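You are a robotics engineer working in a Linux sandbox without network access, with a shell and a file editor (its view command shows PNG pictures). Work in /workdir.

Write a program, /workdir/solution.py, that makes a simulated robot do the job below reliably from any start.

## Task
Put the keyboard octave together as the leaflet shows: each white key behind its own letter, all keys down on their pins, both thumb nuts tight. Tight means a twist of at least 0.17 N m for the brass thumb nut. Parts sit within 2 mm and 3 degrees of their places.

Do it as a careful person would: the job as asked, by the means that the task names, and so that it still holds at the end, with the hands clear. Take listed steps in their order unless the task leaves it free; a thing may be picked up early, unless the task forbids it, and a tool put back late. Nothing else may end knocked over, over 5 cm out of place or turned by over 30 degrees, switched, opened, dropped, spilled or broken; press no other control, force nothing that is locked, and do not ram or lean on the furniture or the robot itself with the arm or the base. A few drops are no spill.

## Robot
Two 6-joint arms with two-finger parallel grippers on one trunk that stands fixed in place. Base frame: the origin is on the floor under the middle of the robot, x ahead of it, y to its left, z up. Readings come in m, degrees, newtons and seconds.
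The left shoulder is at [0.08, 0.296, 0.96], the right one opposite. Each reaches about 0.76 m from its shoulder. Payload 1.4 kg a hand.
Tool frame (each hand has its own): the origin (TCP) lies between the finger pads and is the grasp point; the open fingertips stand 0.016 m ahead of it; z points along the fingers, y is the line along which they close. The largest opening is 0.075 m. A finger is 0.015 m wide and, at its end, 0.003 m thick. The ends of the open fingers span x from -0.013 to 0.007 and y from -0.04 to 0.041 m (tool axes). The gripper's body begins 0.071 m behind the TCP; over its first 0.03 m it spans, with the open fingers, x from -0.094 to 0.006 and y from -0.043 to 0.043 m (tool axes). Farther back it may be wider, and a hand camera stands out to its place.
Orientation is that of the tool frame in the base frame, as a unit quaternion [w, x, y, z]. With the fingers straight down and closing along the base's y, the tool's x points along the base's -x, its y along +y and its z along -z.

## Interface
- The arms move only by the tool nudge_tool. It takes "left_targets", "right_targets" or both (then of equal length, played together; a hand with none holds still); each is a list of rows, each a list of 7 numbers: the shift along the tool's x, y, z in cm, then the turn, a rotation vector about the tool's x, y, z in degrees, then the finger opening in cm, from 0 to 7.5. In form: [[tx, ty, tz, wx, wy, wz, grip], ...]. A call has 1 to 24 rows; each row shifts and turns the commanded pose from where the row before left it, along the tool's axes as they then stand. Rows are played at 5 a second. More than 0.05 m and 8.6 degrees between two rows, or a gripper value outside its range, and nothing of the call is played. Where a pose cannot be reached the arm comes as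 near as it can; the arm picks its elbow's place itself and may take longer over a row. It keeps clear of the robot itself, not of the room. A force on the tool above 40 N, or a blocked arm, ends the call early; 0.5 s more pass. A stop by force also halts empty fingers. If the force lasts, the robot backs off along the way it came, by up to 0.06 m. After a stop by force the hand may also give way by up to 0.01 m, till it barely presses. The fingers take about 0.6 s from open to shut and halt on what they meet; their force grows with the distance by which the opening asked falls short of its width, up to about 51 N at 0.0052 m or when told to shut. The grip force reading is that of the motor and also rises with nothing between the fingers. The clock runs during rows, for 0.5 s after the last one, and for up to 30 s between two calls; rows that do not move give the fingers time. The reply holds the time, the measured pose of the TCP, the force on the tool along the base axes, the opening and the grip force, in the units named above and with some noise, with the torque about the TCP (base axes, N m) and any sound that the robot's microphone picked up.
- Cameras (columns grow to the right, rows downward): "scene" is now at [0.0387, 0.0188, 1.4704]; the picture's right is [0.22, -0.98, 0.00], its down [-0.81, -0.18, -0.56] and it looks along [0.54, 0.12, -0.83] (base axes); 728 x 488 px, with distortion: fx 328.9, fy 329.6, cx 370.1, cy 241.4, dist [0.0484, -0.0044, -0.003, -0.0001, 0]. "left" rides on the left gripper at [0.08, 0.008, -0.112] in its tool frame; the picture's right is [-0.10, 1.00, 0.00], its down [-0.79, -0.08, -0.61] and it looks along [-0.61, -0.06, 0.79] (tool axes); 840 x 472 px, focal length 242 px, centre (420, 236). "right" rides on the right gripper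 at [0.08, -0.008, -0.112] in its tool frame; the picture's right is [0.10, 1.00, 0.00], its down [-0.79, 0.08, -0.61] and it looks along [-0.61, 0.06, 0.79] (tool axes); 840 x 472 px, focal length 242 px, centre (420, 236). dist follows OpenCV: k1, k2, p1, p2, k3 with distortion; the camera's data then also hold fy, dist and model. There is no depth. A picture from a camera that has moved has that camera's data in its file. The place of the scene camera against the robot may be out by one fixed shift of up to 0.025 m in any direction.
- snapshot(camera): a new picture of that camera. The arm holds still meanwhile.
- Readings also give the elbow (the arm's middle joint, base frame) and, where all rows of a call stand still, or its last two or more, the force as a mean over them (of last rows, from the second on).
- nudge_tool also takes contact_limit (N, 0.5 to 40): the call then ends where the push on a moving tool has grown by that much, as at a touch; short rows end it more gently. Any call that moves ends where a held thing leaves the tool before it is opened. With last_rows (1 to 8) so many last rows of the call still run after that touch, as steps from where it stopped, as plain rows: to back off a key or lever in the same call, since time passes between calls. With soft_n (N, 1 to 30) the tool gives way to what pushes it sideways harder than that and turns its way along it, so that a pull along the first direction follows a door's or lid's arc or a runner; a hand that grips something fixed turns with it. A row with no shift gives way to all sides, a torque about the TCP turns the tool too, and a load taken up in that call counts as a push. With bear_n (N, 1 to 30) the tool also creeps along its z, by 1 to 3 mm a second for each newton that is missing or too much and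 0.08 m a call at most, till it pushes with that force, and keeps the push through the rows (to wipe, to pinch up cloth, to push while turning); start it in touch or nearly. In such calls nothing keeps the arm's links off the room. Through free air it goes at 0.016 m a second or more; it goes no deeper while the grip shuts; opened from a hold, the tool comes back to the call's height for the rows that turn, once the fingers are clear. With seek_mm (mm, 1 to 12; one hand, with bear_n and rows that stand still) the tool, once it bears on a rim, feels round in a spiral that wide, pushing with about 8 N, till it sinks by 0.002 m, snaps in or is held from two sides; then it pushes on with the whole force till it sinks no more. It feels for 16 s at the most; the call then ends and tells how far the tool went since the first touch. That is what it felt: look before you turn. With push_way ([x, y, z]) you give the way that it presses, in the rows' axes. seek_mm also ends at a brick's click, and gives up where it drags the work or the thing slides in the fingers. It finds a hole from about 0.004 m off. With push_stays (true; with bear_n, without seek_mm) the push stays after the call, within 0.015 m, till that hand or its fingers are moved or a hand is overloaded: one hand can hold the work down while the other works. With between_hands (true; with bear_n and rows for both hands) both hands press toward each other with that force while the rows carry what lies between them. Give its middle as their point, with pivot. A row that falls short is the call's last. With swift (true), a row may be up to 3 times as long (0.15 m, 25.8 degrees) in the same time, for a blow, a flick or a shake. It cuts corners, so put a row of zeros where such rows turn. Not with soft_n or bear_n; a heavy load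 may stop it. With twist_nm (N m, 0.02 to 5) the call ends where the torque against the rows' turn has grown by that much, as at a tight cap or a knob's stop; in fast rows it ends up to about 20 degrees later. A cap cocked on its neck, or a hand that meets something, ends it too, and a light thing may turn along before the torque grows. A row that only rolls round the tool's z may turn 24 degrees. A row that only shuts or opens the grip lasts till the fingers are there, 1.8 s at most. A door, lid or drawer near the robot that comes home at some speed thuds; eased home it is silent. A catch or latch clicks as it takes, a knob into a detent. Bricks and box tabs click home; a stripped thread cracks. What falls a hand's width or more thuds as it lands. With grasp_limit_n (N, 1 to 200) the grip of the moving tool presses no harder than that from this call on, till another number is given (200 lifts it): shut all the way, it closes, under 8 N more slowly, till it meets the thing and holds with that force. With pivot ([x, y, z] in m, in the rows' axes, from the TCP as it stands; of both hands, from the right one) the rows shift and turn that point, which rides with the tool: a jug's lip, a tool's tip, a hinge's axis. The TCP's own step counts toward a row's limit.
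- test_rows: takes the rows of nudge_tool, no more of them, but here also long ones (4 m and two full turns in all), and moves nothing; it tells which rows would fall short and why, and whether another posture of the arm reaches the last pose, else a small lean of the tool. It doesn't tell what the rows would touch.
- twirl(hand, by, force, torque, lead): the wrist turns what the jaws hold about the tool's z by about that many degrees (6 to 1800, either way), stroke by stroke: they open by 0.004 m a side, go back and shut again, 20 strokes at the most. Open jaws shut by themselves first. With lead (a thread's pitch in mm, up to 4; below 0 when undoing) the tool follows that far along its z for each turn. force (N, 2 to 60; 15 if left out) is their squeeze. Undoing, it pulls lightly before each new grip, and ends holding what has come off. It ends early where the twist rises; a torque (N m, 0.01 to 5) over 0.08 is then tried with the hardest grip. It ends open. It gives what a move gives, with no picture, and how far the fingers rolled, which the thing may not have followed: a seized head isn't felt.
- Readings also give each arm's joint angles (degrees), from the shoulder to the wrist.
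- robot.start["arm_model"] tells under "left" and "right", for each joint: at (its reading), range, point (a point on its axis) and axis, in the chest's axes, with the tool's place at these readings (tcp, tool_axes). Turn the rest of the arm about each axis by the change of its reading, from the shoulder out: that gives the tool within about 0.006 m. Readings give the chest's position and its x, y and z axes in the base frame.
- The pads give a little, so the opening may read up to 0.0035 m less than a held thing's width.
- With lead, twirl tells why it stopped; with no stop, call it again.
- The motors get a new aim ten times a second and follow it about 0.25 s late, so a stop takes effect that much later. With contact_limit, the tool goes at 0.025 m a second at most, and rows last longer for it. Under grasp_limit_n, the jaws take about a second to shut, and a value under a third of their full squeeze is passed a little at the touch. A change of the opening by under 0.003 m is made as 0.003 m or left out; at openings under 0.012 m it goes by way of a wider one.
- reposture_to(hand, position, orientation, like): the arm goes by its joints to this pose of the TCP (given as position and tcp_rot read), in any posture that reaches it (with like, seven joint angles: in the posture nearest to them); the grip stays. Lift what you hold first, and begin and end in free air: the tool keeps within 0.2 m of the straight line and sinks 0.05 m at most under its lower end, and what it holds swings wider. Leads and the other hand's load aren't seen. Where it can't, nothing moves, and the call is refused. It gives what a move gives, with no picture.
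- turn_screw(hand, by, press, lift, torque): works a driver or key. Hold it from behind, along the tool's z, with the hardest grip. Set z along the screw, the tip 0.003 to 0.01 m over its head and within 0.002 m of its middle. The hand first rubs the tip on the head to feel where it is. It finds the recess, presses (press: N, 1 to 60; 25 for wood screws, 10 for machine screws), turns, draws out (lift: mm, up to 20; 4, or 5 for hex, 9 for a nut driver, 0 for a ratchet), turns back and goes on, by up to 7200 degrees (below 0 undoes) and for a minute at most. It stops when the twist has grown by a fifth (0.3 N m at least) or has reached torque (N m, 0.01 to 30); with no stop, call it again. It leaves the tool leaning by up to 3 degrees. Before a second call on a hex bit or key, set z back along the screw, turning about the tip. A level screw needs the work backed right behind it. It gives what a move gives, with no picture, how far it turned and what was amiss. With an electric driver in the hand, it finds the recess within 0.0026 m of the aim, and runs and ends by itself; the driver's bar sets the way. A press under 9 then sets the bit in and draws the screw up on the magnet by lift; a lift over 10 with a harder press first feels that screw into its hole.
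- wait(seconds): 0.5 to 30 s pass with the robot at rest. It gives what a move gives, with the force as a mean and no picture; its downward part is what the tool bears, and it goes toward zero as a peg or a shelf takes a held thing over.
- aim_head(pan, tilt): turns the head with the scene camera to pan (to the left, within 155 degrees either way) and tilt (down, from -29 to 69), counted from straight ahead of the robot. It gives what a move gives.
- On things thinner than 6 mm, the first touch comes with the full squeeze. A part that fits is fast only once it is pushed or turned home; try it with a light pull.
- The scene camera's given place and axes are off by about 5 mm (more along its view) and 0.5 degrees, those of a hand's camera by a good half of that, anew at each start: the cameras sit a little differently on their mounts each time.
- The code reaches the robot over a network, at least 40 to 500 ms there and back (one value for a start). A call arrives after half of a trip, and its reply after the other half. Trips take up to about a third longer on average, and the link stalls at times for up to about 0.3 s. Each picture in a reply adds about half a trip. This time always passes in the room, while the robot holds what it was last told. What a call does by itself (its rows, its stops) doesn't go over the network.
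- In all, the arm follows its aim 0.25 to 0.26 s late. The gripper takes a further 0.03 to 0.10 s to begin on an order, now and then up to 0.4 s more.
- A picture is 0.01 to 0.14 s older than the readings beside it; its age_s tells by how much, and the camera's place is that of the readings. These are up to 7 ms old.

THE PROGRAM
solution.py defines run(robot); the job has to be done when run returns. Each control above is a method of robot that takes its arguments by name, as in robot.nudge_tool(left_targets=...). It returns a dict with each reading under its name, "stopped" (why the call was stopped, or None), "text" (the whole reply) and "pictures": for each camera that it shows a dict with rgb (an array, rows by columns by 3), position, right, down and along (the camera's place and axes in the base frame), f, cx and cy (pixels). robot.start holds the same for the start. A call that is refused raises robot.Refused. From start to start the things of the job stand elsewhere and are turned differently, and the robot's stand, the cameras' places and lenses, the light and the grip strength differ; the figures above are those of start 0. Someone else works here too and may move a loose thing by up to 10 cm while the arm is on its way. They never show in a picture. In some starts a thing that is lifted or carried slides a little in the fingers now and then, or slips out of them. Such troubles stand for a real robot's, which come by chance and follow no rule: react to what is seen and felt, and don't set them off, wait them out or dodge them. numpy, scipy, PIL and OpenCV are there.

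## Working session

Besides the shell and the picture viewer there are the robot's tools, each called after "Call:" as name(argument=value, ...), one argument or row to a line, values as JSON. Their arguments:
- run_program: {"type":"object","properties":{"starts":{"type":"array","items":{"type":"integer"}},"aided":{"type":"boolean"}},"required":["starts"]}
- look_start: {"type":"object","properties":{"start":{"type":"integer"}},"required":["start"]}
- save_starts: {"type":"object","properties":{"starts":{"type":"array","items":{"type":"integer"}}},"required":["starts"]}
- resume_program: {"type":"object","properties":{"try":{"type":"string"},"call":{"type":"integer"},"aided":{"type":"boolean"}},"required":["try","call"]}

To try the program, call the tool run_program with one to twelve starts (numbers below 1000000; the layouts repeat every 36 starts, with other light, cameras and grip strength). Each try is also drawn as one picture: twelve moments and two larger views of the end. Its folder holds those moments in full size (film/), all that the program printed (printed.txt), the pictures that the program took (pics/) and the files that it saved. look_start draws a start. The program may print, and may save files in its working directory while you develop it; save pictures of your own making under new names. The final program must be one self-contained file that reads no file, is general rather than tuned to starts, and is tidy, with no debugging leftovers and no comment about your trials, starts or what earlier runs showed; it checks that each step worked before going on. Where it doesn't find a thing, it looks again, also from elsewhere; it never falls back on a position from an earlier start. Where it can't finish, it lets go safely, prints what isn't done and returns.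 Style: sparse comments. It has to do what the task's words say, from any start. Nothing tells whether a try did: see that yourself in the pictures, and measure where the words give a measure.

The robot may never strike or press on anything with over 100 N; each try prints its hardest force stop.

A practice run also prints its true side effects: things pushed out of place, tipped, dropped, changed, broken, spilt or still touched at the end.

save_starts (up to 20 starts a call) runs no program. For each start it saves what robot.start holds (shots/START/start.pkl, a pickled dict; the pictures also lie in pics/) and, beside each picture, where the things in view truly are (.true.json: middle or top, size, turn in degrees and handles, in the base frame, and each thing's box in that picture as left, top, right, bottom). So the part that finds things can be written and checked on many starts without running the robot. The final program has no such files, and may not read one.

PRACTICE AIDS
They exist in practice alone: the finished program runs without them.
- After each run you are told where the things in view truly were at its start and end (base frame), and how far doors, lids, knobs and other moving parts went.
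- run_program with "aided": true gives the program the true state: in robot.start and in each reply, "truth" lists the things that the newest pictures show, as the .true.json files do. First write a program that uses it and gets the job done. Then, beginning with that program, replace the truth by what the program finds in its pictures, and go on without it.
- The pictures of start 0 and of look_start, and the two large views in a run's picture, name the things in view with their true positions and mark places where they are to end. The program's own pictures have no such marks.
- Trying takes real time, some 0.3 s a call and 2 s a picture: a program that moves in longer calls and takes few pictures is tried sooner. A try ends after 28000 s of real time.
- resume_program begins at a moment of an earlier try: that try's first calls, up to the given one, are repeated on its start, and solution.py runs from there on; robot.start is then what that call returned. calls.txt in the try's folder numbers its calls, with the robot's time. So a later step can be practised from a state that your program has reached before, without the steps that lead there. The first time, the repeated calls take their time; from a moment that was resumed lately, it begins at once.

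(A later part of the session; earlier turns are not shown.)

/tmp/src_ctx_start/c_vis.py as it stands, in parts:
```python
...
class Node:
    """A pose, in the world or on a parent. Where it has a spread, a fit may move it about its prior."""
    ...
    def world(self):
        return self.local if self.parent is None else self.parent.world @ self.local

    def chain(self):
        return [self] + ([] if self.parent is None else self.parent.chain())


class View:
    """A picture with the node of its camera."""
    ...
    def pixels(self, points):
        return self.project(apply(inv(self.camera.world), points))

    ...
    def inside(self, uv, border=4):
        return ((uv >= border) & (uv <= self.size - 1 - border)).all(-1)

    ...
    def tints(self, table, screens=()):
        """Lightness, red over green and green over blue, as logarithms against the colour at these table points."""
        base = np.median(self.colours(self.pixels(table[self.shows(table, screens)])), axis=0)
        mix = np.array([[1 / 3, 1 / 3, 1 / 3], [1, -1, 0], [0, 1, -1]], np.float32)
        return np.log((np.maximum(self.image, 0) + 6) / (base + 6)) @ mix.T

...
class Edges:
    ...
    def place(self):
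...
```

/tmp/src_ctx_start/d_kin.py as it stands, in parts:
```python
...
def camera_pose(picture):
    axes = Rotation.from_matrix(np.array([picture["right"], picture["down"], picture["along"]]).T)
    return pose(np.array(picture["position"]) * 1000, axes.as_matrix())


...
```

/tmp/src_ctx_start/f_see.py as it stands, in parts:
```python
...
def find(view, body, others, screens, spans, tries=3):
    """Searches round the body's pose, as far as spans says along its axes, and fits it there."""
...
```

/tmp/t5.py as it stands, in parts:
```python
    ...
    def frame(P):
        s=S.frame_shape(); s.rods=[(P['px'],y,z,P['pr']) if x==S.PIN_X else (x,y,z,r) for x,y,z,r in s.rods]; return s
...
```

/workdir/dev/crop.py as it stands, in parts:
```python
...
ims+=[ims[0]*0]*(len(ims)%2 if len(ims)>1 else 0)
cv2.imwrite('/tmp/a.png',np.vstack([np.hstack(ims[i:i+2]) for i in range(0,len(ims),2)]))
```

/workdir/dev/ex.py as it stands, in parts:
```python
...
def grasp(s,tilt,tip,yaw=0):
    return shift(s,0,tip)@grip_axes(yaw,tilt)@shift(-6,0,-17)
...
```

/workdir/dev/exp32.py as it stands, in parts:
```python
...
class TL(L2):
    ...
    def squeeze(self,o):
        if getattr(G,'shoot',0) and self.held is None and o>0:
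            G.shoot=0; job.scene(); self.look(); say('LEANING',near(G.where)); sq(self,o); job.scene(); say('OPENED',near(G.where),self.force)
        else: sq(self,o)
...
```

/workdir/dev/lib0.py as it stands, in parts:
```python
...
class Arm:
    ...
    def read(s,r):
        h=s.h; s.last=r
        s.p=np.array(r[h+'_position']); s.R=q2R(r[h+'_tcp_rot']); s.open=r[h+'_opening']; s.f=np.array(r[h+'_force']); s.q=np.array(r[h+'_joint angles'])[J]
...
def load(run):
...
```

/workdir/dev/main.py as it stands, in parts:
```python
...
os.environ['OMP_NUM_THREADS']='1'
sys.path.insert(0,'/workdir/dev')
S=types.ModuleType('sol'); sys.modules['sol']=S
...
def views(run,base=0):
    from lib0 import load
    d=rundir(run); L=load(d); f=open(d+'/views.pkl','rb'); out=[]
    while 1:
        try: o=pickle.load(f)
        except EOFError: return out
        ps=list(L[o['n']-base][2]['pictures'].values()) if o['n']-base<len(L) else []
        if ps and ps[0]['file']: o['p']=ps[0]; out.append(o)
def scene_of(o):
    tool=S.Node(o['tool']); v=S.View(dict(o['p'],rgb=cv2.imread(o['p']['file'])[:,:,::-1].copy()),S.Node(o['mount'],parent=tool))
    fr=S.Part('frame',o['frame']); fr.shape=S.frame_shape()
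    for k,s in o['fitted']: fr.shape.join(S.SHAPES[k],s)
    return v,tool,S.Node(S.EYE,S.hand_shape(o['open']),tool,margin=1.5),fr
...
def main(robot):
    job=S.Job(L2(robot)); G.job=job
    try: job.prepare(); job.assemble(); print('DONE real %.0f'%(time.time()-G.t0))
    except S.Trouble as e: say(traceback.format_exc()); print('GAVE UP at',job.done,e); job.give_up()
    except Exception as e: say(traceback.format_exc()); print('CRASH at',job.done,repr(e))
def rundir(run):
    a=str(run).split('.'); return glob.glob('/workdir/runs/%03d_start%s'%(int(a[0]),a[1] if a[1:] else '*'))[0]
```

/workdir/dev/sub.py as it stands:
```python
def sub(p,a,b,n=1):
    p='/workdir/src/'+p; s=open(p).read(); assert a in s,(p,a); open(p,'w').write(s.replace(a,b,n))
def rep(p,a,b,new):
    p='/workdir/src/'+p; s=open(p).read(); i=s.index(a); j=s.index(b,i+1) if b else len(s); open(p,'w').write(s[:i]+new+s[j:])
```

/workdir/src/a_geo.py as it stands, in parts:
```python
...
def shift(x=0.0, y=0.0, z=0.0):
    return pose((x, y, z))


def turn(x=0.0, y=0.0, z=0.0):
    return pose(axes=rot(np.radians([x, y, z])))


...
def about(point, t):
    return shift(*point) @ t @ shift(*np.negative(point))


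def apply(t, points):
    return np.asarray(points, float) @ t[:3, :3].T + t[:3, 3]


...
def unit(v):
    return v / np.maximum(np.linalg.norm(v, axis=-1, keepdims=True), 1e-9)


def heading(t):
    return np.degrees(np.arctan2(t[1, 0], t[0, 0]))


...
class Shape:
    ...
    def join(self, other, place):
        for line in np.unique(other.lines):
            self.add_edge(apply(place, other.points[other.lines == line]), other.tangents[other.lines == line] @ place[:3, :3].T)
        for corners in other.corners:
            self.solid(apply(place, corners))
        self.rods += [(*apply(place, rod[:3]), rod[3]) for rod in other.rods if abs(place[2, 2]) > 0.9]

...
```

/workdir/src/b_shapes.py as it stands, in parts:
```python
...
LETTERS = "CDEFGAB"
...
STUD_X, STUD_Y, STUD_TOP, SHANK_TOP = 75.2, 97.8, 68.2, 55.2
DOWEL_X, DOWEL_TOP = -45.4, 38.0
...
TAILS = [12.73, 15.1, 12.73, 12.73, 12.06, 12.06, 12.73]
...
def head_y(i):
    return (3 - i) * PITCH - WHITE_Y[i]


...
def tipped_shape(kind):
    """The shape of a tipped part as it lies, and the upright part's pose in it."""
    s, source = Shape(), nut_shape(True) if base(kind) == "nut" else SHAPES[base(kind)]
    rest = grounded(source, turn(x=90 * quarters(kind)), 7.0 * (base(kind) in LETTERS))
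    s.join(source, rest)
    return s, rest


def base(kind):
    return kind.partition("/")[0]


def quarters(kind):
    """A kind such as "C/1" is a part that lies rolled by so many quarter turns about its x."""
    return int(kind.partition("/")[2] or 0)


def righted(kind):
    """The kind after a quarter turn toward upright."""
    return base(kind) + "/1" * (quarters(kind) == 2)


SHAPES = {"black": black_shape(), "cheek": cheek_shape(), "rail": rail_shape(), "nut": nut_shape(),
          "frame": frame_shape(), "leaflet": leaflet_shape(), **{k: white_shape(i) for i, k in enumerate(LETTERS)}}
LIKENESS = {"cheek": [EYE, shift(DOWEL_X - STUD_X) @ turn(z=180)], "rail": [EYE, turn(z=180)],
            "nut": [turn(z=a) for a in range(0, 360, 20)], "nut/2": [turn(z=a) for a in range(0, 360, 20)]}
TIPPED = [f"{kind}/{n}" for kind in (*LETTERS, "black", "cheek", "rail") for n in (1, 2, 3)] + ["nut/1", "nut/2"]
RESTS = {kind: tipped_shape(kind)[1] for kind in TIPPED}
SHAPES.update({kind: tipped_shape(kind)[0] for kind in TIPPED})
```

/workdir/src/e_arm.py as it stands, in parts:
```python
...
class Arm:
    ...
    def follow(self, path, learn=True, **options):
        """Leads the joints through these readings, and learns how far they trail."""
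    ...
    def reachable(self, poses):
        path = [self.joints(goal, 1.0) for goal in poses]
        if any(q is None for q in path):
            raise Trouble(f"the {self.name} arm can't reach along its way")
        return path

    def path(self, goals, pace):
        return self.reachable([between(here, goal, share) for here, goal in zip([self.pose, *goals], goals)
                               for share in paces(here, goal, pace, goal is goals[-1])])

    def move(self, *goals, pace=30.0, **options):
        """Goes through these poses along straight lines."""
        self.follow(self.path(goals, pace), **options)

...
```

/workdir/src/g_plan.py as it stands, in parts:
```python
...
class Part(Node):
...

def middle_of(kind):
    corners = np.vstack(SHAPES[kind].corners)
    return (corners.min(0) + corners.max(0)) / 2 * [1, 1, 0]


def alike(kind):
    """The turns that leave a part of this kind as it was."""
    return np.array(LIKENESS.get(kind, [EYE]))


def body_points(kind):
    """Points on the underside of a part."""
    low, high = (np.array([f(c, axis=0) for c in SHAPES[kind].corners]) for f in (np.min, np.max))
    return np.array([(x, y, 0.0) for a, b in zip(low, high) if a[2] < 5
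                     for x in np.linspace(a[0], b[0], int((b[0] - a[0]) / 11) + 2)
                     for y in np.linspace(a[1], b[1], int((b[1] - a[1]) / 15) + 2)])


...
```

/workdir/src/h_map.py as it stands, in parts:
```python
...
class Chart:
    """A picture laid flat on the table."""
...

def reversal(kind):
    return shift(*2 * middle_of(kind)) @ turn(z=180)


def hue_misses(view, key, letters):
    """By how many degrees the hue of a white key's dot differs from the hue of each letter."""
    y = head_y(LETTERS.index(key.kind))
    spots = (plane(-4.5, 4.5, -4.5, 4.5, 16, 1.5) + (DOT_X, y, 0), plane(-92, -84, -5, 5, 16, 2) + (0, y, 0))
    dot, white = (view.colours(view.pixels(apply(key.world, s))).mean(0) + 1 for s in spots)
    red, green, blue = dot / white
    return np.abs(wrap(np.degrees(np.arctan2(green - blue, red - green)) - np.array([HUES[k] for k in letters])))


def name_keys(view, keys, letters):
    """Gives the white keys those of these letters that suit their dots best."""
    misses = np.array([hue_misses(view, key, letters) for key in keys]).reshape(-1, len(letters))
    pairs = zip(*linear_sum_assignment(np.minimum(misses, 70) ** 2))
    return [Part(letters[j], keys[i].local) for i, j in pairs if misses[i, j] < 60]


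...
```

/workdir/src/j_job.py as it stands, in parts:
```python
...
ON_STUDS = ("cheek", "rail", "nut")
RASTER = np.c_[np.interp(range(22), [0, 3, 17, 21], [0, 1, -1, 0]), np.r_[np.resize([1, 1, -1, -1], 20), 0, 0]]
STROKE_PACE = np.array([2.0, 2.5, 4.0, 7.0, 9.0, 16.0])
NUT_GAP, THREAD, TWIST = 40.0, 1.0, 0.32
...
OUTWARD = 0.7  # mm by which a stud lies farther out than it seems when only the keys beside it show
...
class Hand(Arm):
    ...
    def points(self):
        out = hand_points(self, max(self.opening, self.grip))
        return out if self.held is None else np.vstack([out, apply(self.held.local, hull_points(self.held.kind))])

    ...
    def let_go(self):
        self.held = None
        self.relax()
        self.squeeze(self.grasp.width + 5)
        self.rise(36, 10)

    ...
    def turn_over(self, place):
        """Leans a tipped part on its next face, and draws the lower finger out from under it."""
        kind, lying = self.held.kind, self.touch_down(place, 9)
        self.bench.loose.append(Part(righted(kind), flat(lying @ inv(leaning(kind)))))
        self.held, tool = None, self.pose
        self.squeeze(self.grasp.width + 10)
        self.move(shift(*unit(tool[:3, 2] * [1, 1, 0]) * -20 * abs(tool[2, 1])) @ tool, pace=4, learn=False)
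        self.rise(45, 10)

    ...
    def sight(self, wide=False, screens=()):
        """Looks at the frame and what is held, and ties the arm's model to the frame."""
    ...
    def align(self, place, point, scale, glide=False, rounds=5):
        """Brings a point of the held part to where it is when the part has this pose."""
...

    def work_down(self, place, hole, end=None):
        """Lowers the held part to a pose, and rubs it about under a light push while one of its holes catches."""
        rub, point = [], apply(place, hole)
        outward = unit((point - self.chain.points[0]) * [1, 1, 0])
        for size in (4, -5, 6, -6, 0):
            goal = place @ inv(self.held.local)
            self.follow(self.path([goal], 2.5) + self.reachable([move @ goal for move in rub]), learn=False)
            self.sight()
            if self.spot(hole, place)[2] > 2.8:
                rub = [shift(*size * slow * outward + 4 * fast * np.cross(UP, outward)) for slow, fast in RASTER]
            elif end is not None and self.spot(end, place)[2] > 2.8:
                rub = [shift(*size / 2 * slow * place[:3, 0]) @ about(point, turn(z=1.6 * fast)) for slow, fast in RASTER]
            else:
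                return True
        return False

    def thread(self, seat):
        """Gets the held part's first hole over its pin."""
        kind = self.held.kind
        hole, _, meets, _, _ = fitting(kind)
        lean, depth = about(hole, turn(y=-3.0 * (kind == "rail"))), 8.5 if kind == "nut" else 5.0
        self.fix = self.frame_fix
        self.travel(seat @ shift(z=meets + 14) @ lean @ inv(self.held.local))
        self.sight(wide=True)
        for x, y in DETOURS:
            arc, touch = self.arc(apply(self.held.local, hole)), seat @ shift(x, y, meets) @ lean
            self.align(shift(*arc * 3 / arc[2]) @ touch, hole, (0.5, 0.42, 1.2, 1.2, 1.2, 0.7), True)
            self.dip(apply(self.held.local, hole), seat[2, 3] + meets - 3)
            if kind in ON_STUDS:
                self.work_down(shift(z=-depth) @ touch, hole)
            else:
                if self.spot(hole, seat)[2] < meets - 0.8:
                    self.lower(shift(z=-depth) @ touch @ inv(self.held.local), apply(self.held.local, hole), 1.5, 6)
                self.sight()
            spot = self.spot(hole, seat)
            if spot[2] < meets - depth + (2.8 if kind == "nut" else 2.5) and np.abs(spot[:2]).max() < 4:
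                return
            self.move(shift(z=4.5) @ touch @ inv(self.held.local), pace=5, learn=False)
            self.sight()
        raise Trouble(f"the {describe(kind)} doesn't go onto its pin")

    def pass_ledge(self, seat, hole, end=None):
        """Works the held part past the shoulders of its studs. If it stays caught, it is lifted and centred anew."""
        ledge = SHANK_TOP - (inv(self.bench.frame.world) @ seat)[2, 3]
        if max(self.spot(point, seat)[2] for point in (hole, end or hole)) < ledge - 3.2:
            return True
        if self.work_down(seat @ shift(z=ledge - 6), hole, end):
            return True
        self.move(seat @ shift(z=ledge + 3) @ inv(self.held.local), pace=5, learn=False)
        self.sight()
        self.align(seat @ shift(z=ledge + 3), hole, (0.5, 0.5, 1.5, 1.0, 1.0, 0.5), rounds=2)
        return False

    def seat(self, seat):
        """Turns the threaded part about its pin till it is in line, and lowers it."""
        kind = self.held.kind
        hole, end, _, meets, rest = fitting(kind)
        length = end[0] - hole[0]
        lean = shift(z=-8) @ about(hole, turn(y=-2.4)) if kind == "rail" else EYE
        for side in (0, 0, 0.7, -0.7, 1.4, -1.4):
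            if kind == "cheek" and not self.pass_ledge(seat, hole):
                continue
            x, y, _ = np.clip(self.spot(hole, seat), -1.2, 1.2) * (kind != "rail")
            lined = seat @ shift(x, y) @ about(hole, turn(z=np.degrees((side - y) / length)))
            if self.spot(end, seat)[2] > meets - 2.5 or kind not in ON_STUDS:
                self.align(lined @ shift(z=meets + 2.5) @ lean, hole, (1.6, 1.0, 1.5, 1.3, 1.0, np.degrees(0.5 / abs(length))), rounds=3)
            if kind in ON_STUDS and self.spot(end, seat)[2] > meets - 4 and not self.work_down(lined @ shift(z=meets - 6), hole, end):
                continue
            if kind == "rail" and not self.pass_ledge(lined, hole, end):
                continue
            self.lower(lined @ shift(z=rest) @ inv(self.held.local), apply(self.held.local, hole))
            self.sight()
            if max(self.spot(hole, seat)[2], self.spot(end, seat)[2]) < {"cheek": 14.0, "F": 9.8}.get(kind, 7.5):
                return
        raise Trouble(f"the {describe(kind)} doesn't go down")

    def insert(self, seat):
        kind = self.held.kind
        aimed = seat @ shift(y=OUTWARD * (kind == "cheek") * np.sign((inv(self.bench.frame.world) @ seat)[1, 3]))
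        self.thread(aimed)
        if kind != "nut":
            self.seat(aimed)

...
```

```bash
cd /workdir; python - <<'E'
import sys; sys.path.insert(0,'/workdir/dev')
from sub import *
sub('j_job.py','self.squeeze(self.grasp.width + 10)\n        self.move(shift(*unit','self.squeeze(self.grasp.width + 5)\n        self.move(shift(*unit')
rep('j_job.py','RASTER = ','STROKE_PACE','RASTER = np.c_[np.interp(range(44), [0, 5, 36, 43], [0, 1, -1, 0]), np.r_[np.resize([1, 1, 1, -1, -1, -1], 42), 0, 0]]\n')
rep('j_job.py','    def work_down(','    def thread(','''    def outward(self, place):
        return unit((place[:3, 3] - self.chain.points[0]) * [1, 1, 0])

    def work_down(self, place, hole, end=None):
        """Lowers the held part to a pose, and rubs it about under a light push while one of its holes catches."""
        rub, bias, point, outward = [], np.zeros(3), apply(place, hole), self.outward(place @ shift(*hole))
        for size in (-4, 5, -6, -6, 0):
            goal = shift(*bias) @ place @ inv(self.held.local)
            self.follow(self.path([goal], 2.5) + self.reachable([move @ goal for move in rub]), learn=False)
            self.sight()
            spot = self.spot(hole, place)
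            if spot[2] > 2.8:
                bias = np.clip(bias - place[:3, :2] @ np.clip(1.5 * spot[:2], -2, 2), -4, 4) * [1, 1, 0]
                rub = [shift(*size * slow * outward + 3.2 * fast * np.cross(UP, outward)) for slow, fast in RASTER]
            elif end is not None and self.spot(end, place)[2] > 2.8:
                bias *= 0.5
                rub = [shift(*size / 2 * slow * place[:3, 0]) @ about(point, turn(z=1.3 * fast)) for slow, fast in RASTER]
            else:
                return True
        return False

''')
sub('j_job.py','''        for side in (0, 0, 0.7, -0.7, 1.4, -1.4):
            if kind == "cheek" and not self.pass_ledge(seat, hole):''','''        for side, inward in ((0, 0), (0, 1), (0.7, 2), (-0.7, -0.5), (1.4, 1.5), (-1.4, 0.5)):
            nearer = shift(*-inward * self.outward(seat))
            if kind == "cheek" and not self.pass_ledge(seat, nearer, hole):''')
sub('j_job.py','not self.pass_ledge(lined, hole, end)','not self.pass_ledge(lined, nearer, hole, end)')
rep('j_job.py','    def pass_ledge(','    def seat(','''    def pass_ledge(self, seat, detour, hole, end=None):
        """Works the held part past the shoulders of its studs. A part that has caught is first lifted and aimed anew."""
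        ledge, aimed = SHANK_TOP - (inv(self.bench.frame.world) @ seat)[2, 3], detour @ seat
        if max(self.spot(point, seat)[2] for point in (hole, end or hole)) < ledge - 3.2:
            return True
        if detour[:2, 3].any():
            self.move(aimed @ shift(z=ledge + 3) @ inv(self.held.local), pace=5, learn=False)
            self.sight()
            self.align(aimed @ shift(z=ledge + 3), hole, (0.7, 0.5, 1.5, 1.0, 1.0, 0.5), rounds=2)
        return self.work_down(aimed @ shift(z=ledge - 6), hole, end)

''')
sub('j_job.py','''        aimed = seat @ shift(y=OUTWARD * (kind == "cheek") * np.sign((inv(self.bench.frame.world) @ seat)[1, 3]))
''','''        side = np.sign((inv(self.bench.frame.world) @ seat)[1, 3])
        aimed = seat @ shift(y=OUTWARD * side) if kind == "cheek" else seat
''')
E
grep -n "alike\|LIKENESS" src/*.py | wc -l
cat > dev/tipdata.py <<'E'
exec(open('/workdir/dev/main.py').read())
from lib0 import load
def states():
    out=[]
    for s in (17,20,12,15):
        d=rundir('32.%d'%s); L=load(d); f=open(d+'/states.pkl','rb')
        while 1:
            try: o=pickle.load(f)
            except EOFError: break
            o['p']=L[o['n']][2]['pictures']['scene']; o['run']=s; o['ck']=d+'/ck%04d.pkl'%o['n']; o['all']=L[o['n']][2].get('truth'); out.append(o)
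    return out
def jobof(o):
    job,_=pickle.load(open(o['ck'],'rb')); return job
def sview(o,job):
    p=dict(o['p'],rgb=cv2.imread(o['p']['file'])[:,:,::-1].copy()); return S.View(p,S.Node(job.bench.head_fix@S.camera_pose(p)))
E
cat > dev/t_tip0.py <<'E'
exec(open('/workdir/dev/tipdata.py').read())
ims=[]
for i,o in enumerate(states()):
    job=jobof(o); v=sview(o,job); t=o['truth']; c=np.array(t['centre'])*1000
    print(i,o['run'],o['n'],o['kind'],c.round(),t.get('tilt'),t.get('turn'),t.get('size'), 'exp',S.apply(o['world'],S.middle_of(o['kind'])).round(),round(S.heading(o['world'])))
    u,w=v.pixels(c[None])[0].round().astype(int)
    im=np.pad(v.rgb,((50,50),(50,50),(0,0)))[w+10:w+90,u+10:u+90,::-1]; im=cv2.resize(im,None,fx=2.5,fy=2.5,interpolation=cv2.INTER_CUBIC)
    cv2.putText(im,'%d %s %s'%(i,o['kind'],t.get('tilt')),(2,12),0,.45,(255,0,255),1); ims.append(im)
while len(ims)%8: ims.append(ims[0]*0)
cv2.imwrite('/tmp/a.png',np.vstack([np.hstack(ims[i:i+8]) for i in range(0,len(ims),8)]))
E
python dev/t_tip0.py
```

```text
11
0 17 59 C/3 [448. 255. 748.] 0 None [0.022, 0.15, 0.016] exp [438. 279. 740.] 0
1 17 87 nut/1 [ 578. -225.  752.] 90 None [0.024, 0.024, 0.014] exp [ 569. -216.  740.] -75
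2 17 129 nut/2 [316. 132. 747.] 180 None [0.024, 0.024, 0.014] exp [308. 150. 740.] -20
3 17 154 nut/1 [ 418. -360.  752.] 90 None [0.024, 0.024, 0.014] exp [ 405. -347.  740.] 0
4 17 192 nut [ 439. -374.  747.] 0 None [0.024, 0.024, 0.014] exp [ 425. -364.  740.] 0
5 20 116 D/1 [544. 362. 750.] 90 None [0.022, 0.15, 0.016] exp [535. 346. 740.] -14
6 20 137 D/2 [543. 381. 748.] 180 None [0.022, 0.15, 0.016] exp [535. 362. 740.] 0
7 20 164 D/3 [544. 363. 750.] 90 None [0.022, 0.15, 0.016] exp [535. 346. 740.] -14
8 20 185 D [542. 381. 748.] 0 None [0.022, 0.15, 0.016] exp [533. 362. 740.] 0
9 20 214 cheek/3 [ 488. -123.  753.] 90 None [0.027, 0.15, 0.022] exp [ 499. -137.  740.] 165
10 20 240 cheek/2 [ 479. -111.  756.] 152 None [0.027, 0.15, 0.022] exp [ 499. -136.  740.] 165
11 12 78 rail/3 [254. -49. 749.] 90 None [0.222, 0.018, 0.012] exp [243. -44. 740.] -74
12 12 102 rail/2 [ 385. -171.  748.] 162 None [0.222, 0.018, 0.012] exp [ 374. -165.  740.] 165
13 12 124 rail/1 [253.   2. 749.] 90 None [0.222, 0.018, 0.012] exp [243.  13. 740.] -106
14 12 148 rail [288.  42. 746.] 0 None [0.222, 0.018, 0.012] exp [275.  53. 740.] -59
15 12 214 E/1 [509. 253. 753.] 39 None [0.022, 0.15, 0.016] exp [503. 248. 740.] -15
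16 15 116 G/3 [626. 280. 750.] 90 None [0.022, 0.15, 0.016] exp [631. 295. 740.] 0
17 15 140 G/2 [625. 278. 748.] 180 None [0.022, 0.15, 0.016] exp [631. 295. 740.] 0
18 15 165 G/1 [597. 326. 749.] 90 None [0.022, 0.15, 0.016] exp [603. 345. 740.] 60
19 15 187 G [624. 274. 748.] 0 None [0.022, 0.15, 0.016] exp [631. 295. 740.] -1
20 15 212 cheek/1 [ 626. -183.  753.] 90 None [0.027, 0.15, 0.022] exp [ 630. -166.  740.] -15
21 15 237 cheek [ 597. -300.  751.] 0 None [0.027, 0.15, 0.022] exp [ 599. -282.  740.] 30
22 15 261 nut/1 [ 408. -333.  752.] 90 None [0.024, 0.024, 0.014] exp [ 419. -312.  740.] -150
23 15 282 nut [ 382. -333.  747.] 0 None [0.024, 0.024, 0.014] exp [ 393. -310.  740.] 140
24 15 305 black/1 [641.  57. 746.] 90 None [0.012, 0.103, 0.028] exp [647.  74. 740.] -14
25 15 330 black [765. 180. 754.] 49 None [0.012, 0.103, 0.028] exp [762. 196. 740.] 90
```

View /tmp/a.png

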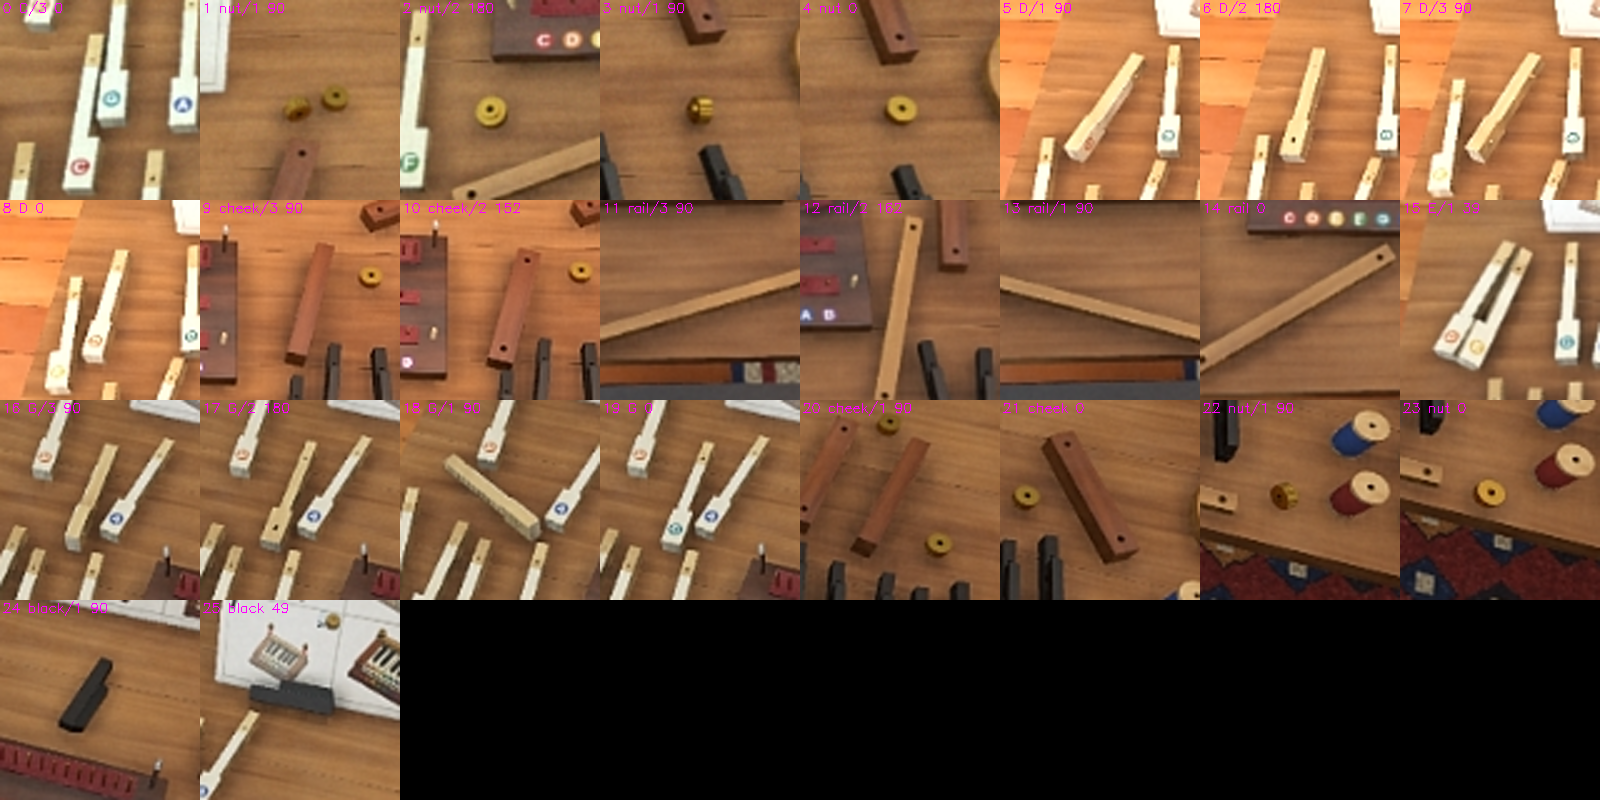

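```bash
cd /workdir; cat >> dev/tipdata.py <<'E'
def locviews(run):
    out=[]; V=views(run)
    for i,o in enumerate(V):
        if o['what']!='locate': continue
        tcp=o['tool'][:3,3]
        def dist(kw):
            return np.linalg.norm(S.apply(kw[1],S.body_points(kw[0].replace('/0','').replace('cheek/2','cheek').replace('rail/2','rail').replace('cheek/3','cheek/1').replace('rail/3','rail/1')))[:,:2]-(tcp+o['tool'][:3,2]*(tcp[2]-750)/-o['tool'][2,2]*0)[:2],axis=1).min()
        k,w=min(o['loose'],key=dist)
        o['kind'],o['world'],o['first'],o['run']=k,w,not(i and V[i-1]['what']=='locate' and o['n']-V[i-1]['n']<4),run; out.append(o)
    return out
E
cat > dev/t_tip1.py <<'E'
exec(open('/workdir/dev/tipdata.py').read())
ims=[]
for s in (17,20,12,15):
  for o in locviews('32.%d'%s):
    if o['first'] and '/0' not in o['kind']:
        print(len(ims),s,o['n'],o['kind'],end='; ')
        im=cv2.imread(o['p']['file'])[::-1,::-1][60:420,220:620].copy(); im=cv2.resize(im,None,fx=.75,fy=.75,interpolation=cv2.INTER_AREA)
        cv2.putText(im,'%d:%d %s'%(s,o['n'],o['kind']),(2,12),0,.45,(255,0,255),1); ims.append(im)
while len(ims)%5: ims.append(ims[0]*0)
cv2.imwrite('/tmp/a.png',np.vstack([np.hstack(ims[i:i+5]) for i in range(0,len(ims),5)]))
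E
python dev/t_tip1.py
```

```text
0 17 89 nut/1; 1 17 109 nut/1; 2 17 132 nut/2; 3 17 156 nut/1; 4 17 172 nut/1; 5 20 118 D/1; 6 20 139 D/2; 7 20 166 D/3; 8 20 216 cheek/3; 9 12 81 rail/3; 10 12 104 rail/2; 11 12 127 rail/1; 12 15 39 rail; 13 15 118 G/3; 14 15 142 G/2; 15 15 167 G/1; 16 15 214 cheek/1; 17 15 263 nut/1; 18 15 308 black/1; 
```

View /tmp/a.png

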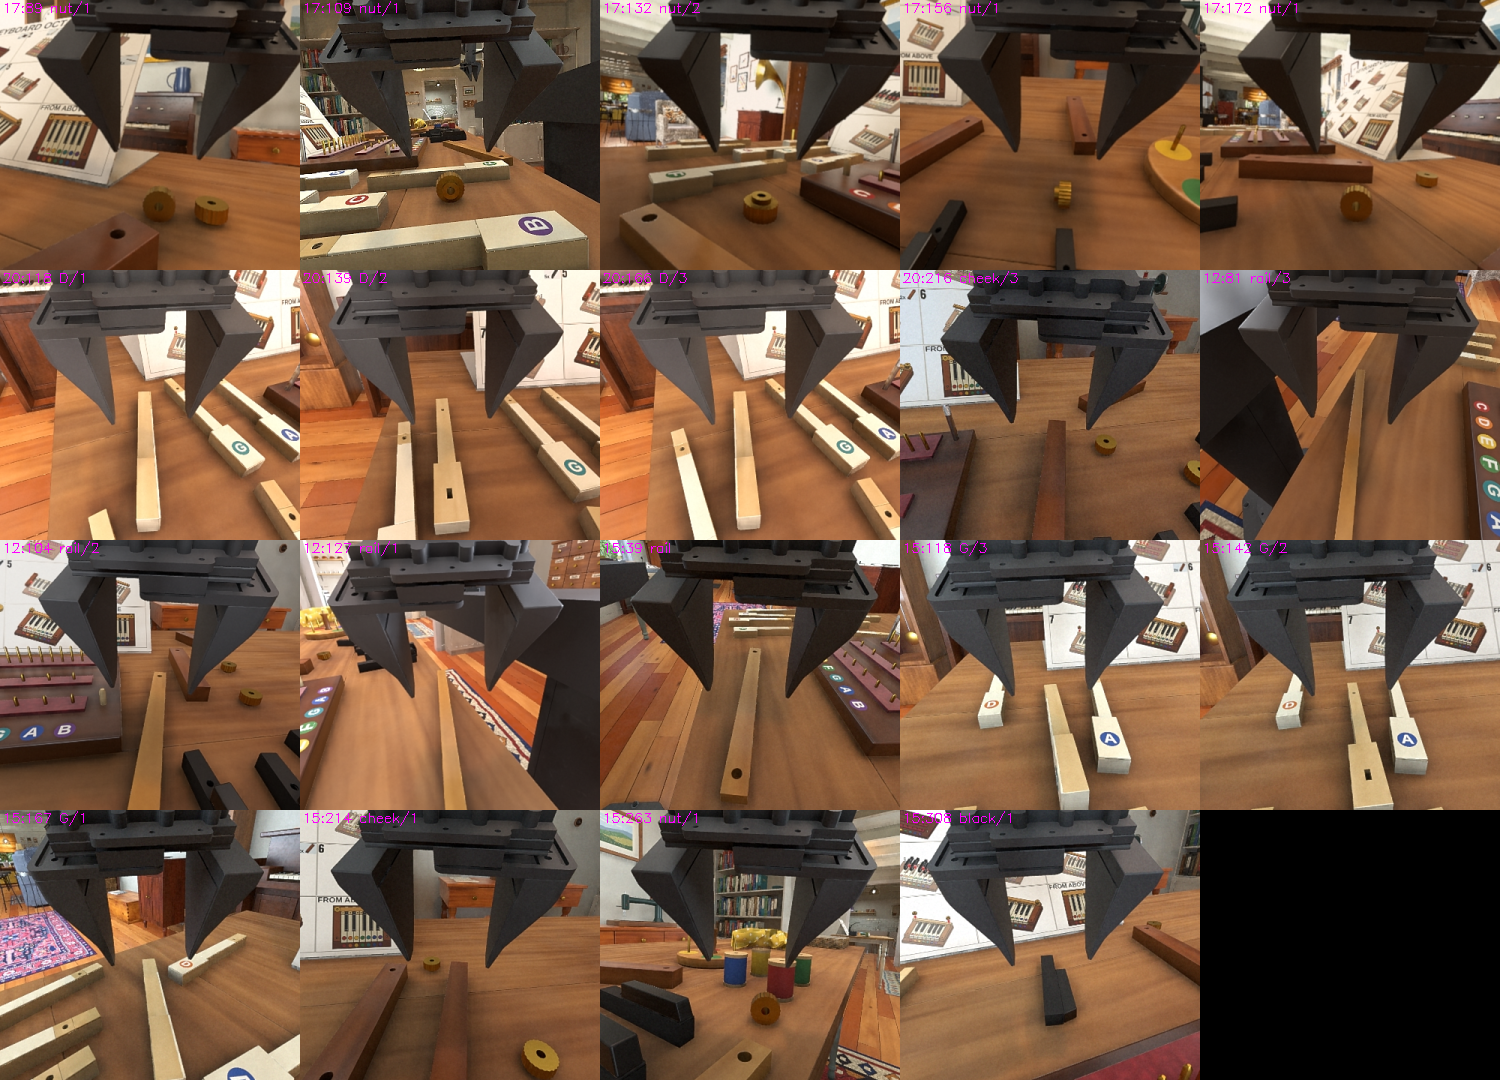

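```bash
cd /workdir; python - <<'E'
import sys; sys.path.insert(0,'/workdir/dev')
from sub import *
rep('b_shapes.py','LIKENESS = ','',
'''TIPPED = [f"{kind}/{n}" for kind in (*LETTERS, "black") for n in (1, 2, 3)] + ["cheek/1", "rail/1", "nut/1", "nut/2"]
RESTS = {kind: tipped_shape(kind)[1] for kind in TIPPED}
SHAPES.update({kind: tipped_shape(kind)[0] for kind in TIPPED})
LIKENESS = {kind: [EYE, reversal(kind)] for kind in ("cheek", "cheek/1", "rail", "rail/1")}
LIKENESS.update({kind: [turn(z=a) for a in range(0, 360, 20)] for kind in ("nut", "nut/2")})
''')
sub('b_shapes.py','''def righted(kind):''','''def faces(name):
    """The kinds that a part may be, by the face that it lies on."""
    return [name] + [kind for kind in TIPPED if base(kind) == name]


def middle_of(kind):
    corners = np.vstack(SHAPES[kind].corners)
    return (corners.min(0) + corners.max(0)) / 2 * [1, 1, 0]


def reversal(kind):
    return shift(*2 * middle_of(kind)) @ turn(z=180)


def righted(kind):''')
rep('g_plan.py','def middle_of(kind)','def alike','')
rep('h_map.py','def reversal(kind)','def hue_misses','')
E
cat > dev/t_tip2.py <<'E'
exec(open('/workdir/dev/tipdata.py').read())
print(S.LIKENESS['cheek'][1][:2,3])
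def variants(part):
    centre=S.shift(*part.middle)@S.turn(z=S.heading(part.world))
    return [(yaw,S.Part(kind,centre@S.turn(z=yaw)@S.shift(*-S.middle_of(kind)))) for kind in S.faces(S.base(part.kind)) for yaw in range(0,360//len(S.alike(kind))-19,30 if kind=='nut/1' else 180)]
def norm(k,w):
    k=k.replace('/0','')
    if k in('cheek/2','rail/2'): return k[:-2],w
    if k in('cheek/3','rail/3'): return k[:-1]+'1',w@S.turn(z=0)@S.shift(0,21.4 if k[0]=='c' else 12)
    return k,w
for s in (17,20,12,15):
  for o in locviews('32.%d'%s):
    if not o['first']: continue
    v,tool,hand,fr=scene_of(o); part=S.Part(*norm(o['kind'],o['world'])); res=[]; t0=time.time()
    for yaw,p in variants(part):
        p.sigma=np.r_[8,8,5.5,np.radians([0.4,0.4,8])]; z0=p.local[2,3]
        S.find(v,p,[],[hand,fr],[(15,1.25)]*2+[(0,0)]*3+[(9*(len(S.alike(p.kind))<3),1.2)])
        res.append((p.score,p.kind,yaw,p.seen,p.local[2,3]-z0))
    res.sort(reverse=True)
    print(s,o['n'],part.kind,'|',' '.join('%s%s@%d %.2f(%d,%+.0f)'%('*'*(k==part.kind and y==0),k,y,sc,n,z) for sc,k,y,n,z in res[:5]),'%.1fs'%(time.time()-t0),flush=True)
E
python dev/t_tip2.py
```

```text
[-120.45    0.  ]
17 39 C | *C@0 1.00(215,-0) C/1@180 0.79(199,-1) C/3@0 0.78(205,-7) C/2@0 0.76(124,+0) C/1@0 0.76(174,-0) 1.7s
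17 66 nut | *nut@0 0.93(41,+0) nut/2@0 0.81(40,+4) nut/1@240 0.58(52,-2) nut/1@150 0.57(52,-2) nut/1@120 0.55(52,-1) 1.3s
17 89 nut/1 | nut/1@330 0.95(60,+0) *nut/1@0 0.95(57,-0) nut/1@30 0.87(56,+0) nut/1@180 0.69(61,-0) nut/1@60 0.58(67,+1) 1.4s
17 109 nut/1 | *nut/1@0 0.99(54,+0) nut/1@30 0.97(52,+0) nut/1@330 0.96(53,+0) nut/1@180 0.87(53,-0) nut/1@150 0.87(52,-0) 1.4s
17 132 nut/2 | *nut/2@0 0.95(70,+0) nut@0 0.70(63,-3) nut/1@90 0.49(45,+0) nut/1@330 0.48(67,+0) nut/1@270 0.47(49,-1) 1.4s
17 156 nut/1 | *nut/1@0 0.92(48,-0) nut/1@180 0.76(55,-0) nut/1@90 0.58(62,-2) nut/2@0 0.55(54,-0) nut/1@60 0.53(63,+3) 1.4s
17 172 nut/1 | nut/1@30 0.96(56,-0) nut/1@330 0.96(58,-0) *nut/1@0 0.95(58,-0) nut/1@180 0.69(63,-0) nut/1@150 0.54(67,+1) 1.3s
20 67 nut | *nut@0 1.00(52,-1) nut/2@0 0.70(59,+2) nut/1@120 0.69(52,-1) nut/1@300 0.62(71,-1) nut/1@270 0.61(64,+2) 1.3s
20 93 D | D/2@0 1.00(128,+0) *D@0 1.00(159,+0) D/2@180 0.69(89,+0) D/1@0 0.59(89,+1) D/3@0 0.58(87,+1) 1.6s
20 118 D/1 | D/3@0 1.00(126,+0) *D/1@0 1.00(127,+0) D/1@180 0.83(129,+3) D/3@180 0.83(129,+3) D/2@180 0.66(130,-0) 1.2s
20 139 D/2 | *D/2@0 1.00(123,-0) D@0 0.77(155,+0) D/1@180 0.49(128,+0) D/1@0 0.49(123,+1) D/3@0 0.49(123,+1) 1.2s
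20 166 D/3 | D/1@0 0.93(124,-0) *D/3@0 0.93(124,-0) D/2@180 0.80(129,-1) D/1@180 0.76(128,+5) D/3@180 0.76(128,+5) 1.2s
20 188 cheek | *cheek@0 0.98(177,-0) cheek/1@0 0.67(117,-1) 0.4s
20 216 cheek/1 | *cheek/1@0 0.98(107,-1) cheek@0 0.52(151,+2) 0.4s
12 40 rail | *rail@0 1.00(150,+0) rail/1@0 0.64(138,-1) 0.4s
12 59 rail | *rail@0 1.00(140,+0) rail/1@0 0.58(121,-0) 0.4s
12 81 rail/1 | *rail/1@0 1.00(142,-0) rail@0 0.55(184,-1) 0.4s
12 104 rail | *rail@0 1.00(129,-0) rail/1@0 0.57(112,-1) 0.4s
12 127 rail/1 | *rail/1@0 0.98(118,-0) rail@0 0.39(118,-1) 0.4s
12 151 black | *black@0 1.00(52,-0) black/2@0 0.94(92,-8) black/2@180 0.89(96,-8) black@180 0.80(81,+2) black/1@0 0.57(171,+4) 1.2s
12 170 black | *black@0 0.98(67,+0) black/2@0 0.96(62,-5) black/2@180 0.96(57,-4) black@180 0.74(68,+3) black/1@180 0.44(169,+3) 1.2s
12 194 E | *E@0 0.99(195,-0) E/3@180 0.82(171,-10) E/2@180 0.72(122,-1) E/2@0 0.64(130,+0) E@180 0.63(165,-1) 1.3s
15 39 rail | *rail@0 1.00(227,-0) rail/1@0 0.78(84,-5) 0.5s
15 95 G | *G@0 0.99(114,-0) G/2@0 0.77(92,+0) G/3@0 0.58(120,-1) G/1@180 0.57(84,-0) G/3@180 0.55(120,-0) 1.5s
15 118 G/3 | G/1@0 0.99(95,+0) *G/3@0 0.99(87,+0) G/3@180 0.63(96,-1) G/2@0 0.62(88,+3) G/1@180 0.61(91,+3) 1.6s
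15 142 G/2 | *G/2@0 0.99(94,+0) G@0 0.67(156,-0) G/1@0 0.64(140,+0) G/1@180 0.60(94,-1) G/3@0 0.54(125,-0) 1.5s
15 167 G/1 | *G/1@0 0.97(87,+0) G/3@0 0.92(93,+1) G/2@180 0.64(100,-0) G/3@180 0.57(90,+0) G/1@180 0.55(84,-0) 1.6s
15 190 cheek | *cheek@0 0.98(179,-2) cheek/1@0 0.61(132,-2) 0.3s
15 214 cheek/1 | *cheek/1@0 0.88(116,+0) cheek@0 0.46(160,-3) 0.3s
15 241 nut | *nut@0 1.00(58,-0) nut/2@0 0.71(63,+4) nut/1@120 0.63(60,-0) nut/1@150 0.61(66,-3) nut/1@90 0.59(40,+1) 1.2s
15 263 nut/1 | *nut/1@0 1.00(56,-0) nut/1@330 0.99(56,-0) nut/1@30 0.95(55,-0) nut/1@180 0.80(57,-0) nut/1@210 0.74(61,-0) 1.2s
15 285 black | *black@0 0.98(90,-0) black/2@180 0.94(122,-5) black/2@0 0.91(120,-3) black@180 0.85(98,+2) black/3@180 0.63(137,+1) 1.2s
15 308 black/1 | *black/1@0 0.94(113,+0) black/3@180 0.74(113,-0) black/2@180 0.73(85,+8) black/3@0 0.63(124,-0) black/2@0 0.59(83,+6) 1.3s
```

```bash
cd /workdir; python - <<'E'
import sys; sys.path.insert(0,'/workdir/dev')
from sub import *
sub('b_shapes.py','''LIKENESS = {kind: [EYE, reversal(kind)] for kind in ("cheek", "cheek/1", "rail", "rail/1")}
LIKENESS.update({kind: [turn(z=a) for a in range(0, 360, 20)] for kind in ("nut", "nut/2")})
''','''LIKENESS = {"cheek": [EYE, shift(DOWEL_X - STUD_X) @ turn(z=180)],
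            **{kind: [EYE, reversal(kind)] for kind in ("cheek/1", "rail", "rail/1")},
            **{kind: [turn(z=a) for a in range(0, 360, 20)] for kind in ("nut", "nut/2")}}
''')
sub('h_map.py','def name_keys(','''def veneer(view, key):
    """How much whiter a key that lies on its side is along the edge where its top should be."""
    i, side = LETTERS.index(base(key.kind)), 2 - quarters(key.kind)
    line = [(x, head_y(i) + side * 11.27 if x < -78 else side * TAILS[i] / 2, 0) for x in range(-120, -12, 4)]
    top, bottom = (view.pixels(apply(key.world @ RESTS[key.kind] @ shift(z=z), line)) for z in (15.4, 0.6))
    colours = np.log(np.maximum(view.colours(top), 1) / np.maximum(view.colours(bottom), 1))
    return np.sum((colours[:, 2] - colours[:, 0])[view.inside(top)]) / len(line)


def other_ways(part):
    """The other ways in which a part may lie, where it was taken for this one."""
    centre = shift(*part.middle) @ turn(z=heading(part.world))
    return [Part(kind, centre @ turn(z=yaw) @ shift(*-middle_of(kind))) for kind in faces(base(part.kind))
            for yaw in range(0, 360 // len(alike(kind)) - 19, 45 if kind == "nut/1" else 180) if yaw or kind != part.kind]


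def name_keys(''')
E
cat > dev/t_tip3.py <<'E'
exec(open('/workdir/dev/t_tip2.py').read().split('for s in (17')[0])
for s in (20,15):
  for o in locviews('32.%d'%s):
    if o['kind'][0] not in 'DG' or o['kind'][-1] not in '13': continue
    v,tool,hand,fr=scene_of(o); part=S.Part(*norm(o['kind'],o['world'])); res=[]; t0=time.time()
    for p in [part]+S.other_ways(part):
        if S.quarters(p.kind)%2==0: continue
        p.sigma=np.r_[8,8,5.5,np.radians([0.4,0.4,8])]; z0=p.local[2,3]
        S.find(v,p,[],[hand,fr],[(15,1.25)]*2+[(0,0)]*3+[(9,1.2)])
        res.append('%s %.2f v%.2f'%(p.kind,p.score,S.veneer(v,p)))
    print(s,o['n'],o['kind'],res)
E
python dev/t_tip3.py
cat > dev/t_tip4.py <<'E'
exec(open('/workdir/dev/tipdata.py').read())
for i,o in enumerate(states()):
    if o['kind'][0] not in 'DGE' or '/' not in o['kind']: continue
    job=jobof(o); v=sview(o,job); ch=S.Chart(v); p=S.Part(o['kind'],o['world']); p.sigma=S.ON_TABLE
    S.find(v,p,[],[],[(10,1),(10,1),(0,0),(0,0),(0,0),(6,1.5)],1)
    pts=S.apply(p.world@S.RESTS[p.kind],[(x,0,8) for x in range(-110,15,5)]); pts[:,2]=756
    uv=v.pixels(pts).round().astype(int); print(i,o['kind'],'%.2f'%p.score,np.median(ch.tints[uv[:,1],uv[:,0]],0))
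E
python dev/t_tip4.py
```

```text
[-120.6    0. ]
20 118 D/1 ['D/1 1.00 v0.23', 'D/1 0.83 v-0.10', 'D/3 1.00 v-0.23', 'D/3 0.83 v0.10']
20 120 D/1 ['D/1 0.95 v0.25', 'D/1 0.80 v-0.06', 'D/3 0.96 v-0.25', 'D/3 0.76 v0.06']
20 166 D/3 ['D/3 0.96 v0.31', 'D/1 0.93 v-0.31', 'D/1 0.76 v0.12', 'D/3 0.76 v-0.12']
20 168 D/3 ['D/3 0.99 v0.32', 'D/1 1.00 v-0.32', 'D/1 0.74 v0.26', 'D/3 0.69 v-0.25']
15 118 G/3 ['G/3 0.99 v0.28', 'G/1 0.99 v-0.30', 'G/1 0.61 v0.11', 'G/3 0.64 v-0.18']
15 120 G/3 ['G/3 1.00 v0.29', 'G/1 1.00 v-0.30', 'G/1 0.73 v0.28', 'G/3 0.72 v-0.27']
15 167 G/1 ['G/1 0.97 v0.22', 'G/1 0.55 v-0.07', 'G/3 0.92 v-0.20', 'G/3 0.57 v0.02']
15 169 G/1 ['G/1 0.99 v0.23', 'G/1 0.77 v-0.01', 'G/3 0.97 v-0.21', 'G/3 0.70 v0.02']
5 D/1 0.87 [ 0.61 -0.36 -0.18]
6 D/2 0.92 [ 0.58 -0.34 -0.14]
7 D/3 0.97 [ 0.59 -0.34 -0.16]
15 E/1 0.75 [ 0.75 -0.31 -0.27]
16 G/3 0.98 [ 0.67 -0.26 -0.08]
17 G/2 0.96 [ 0.69 -0.26 -0.08]
18 G/1 0.96 [ 0.68 -0.26 -0.08]
```

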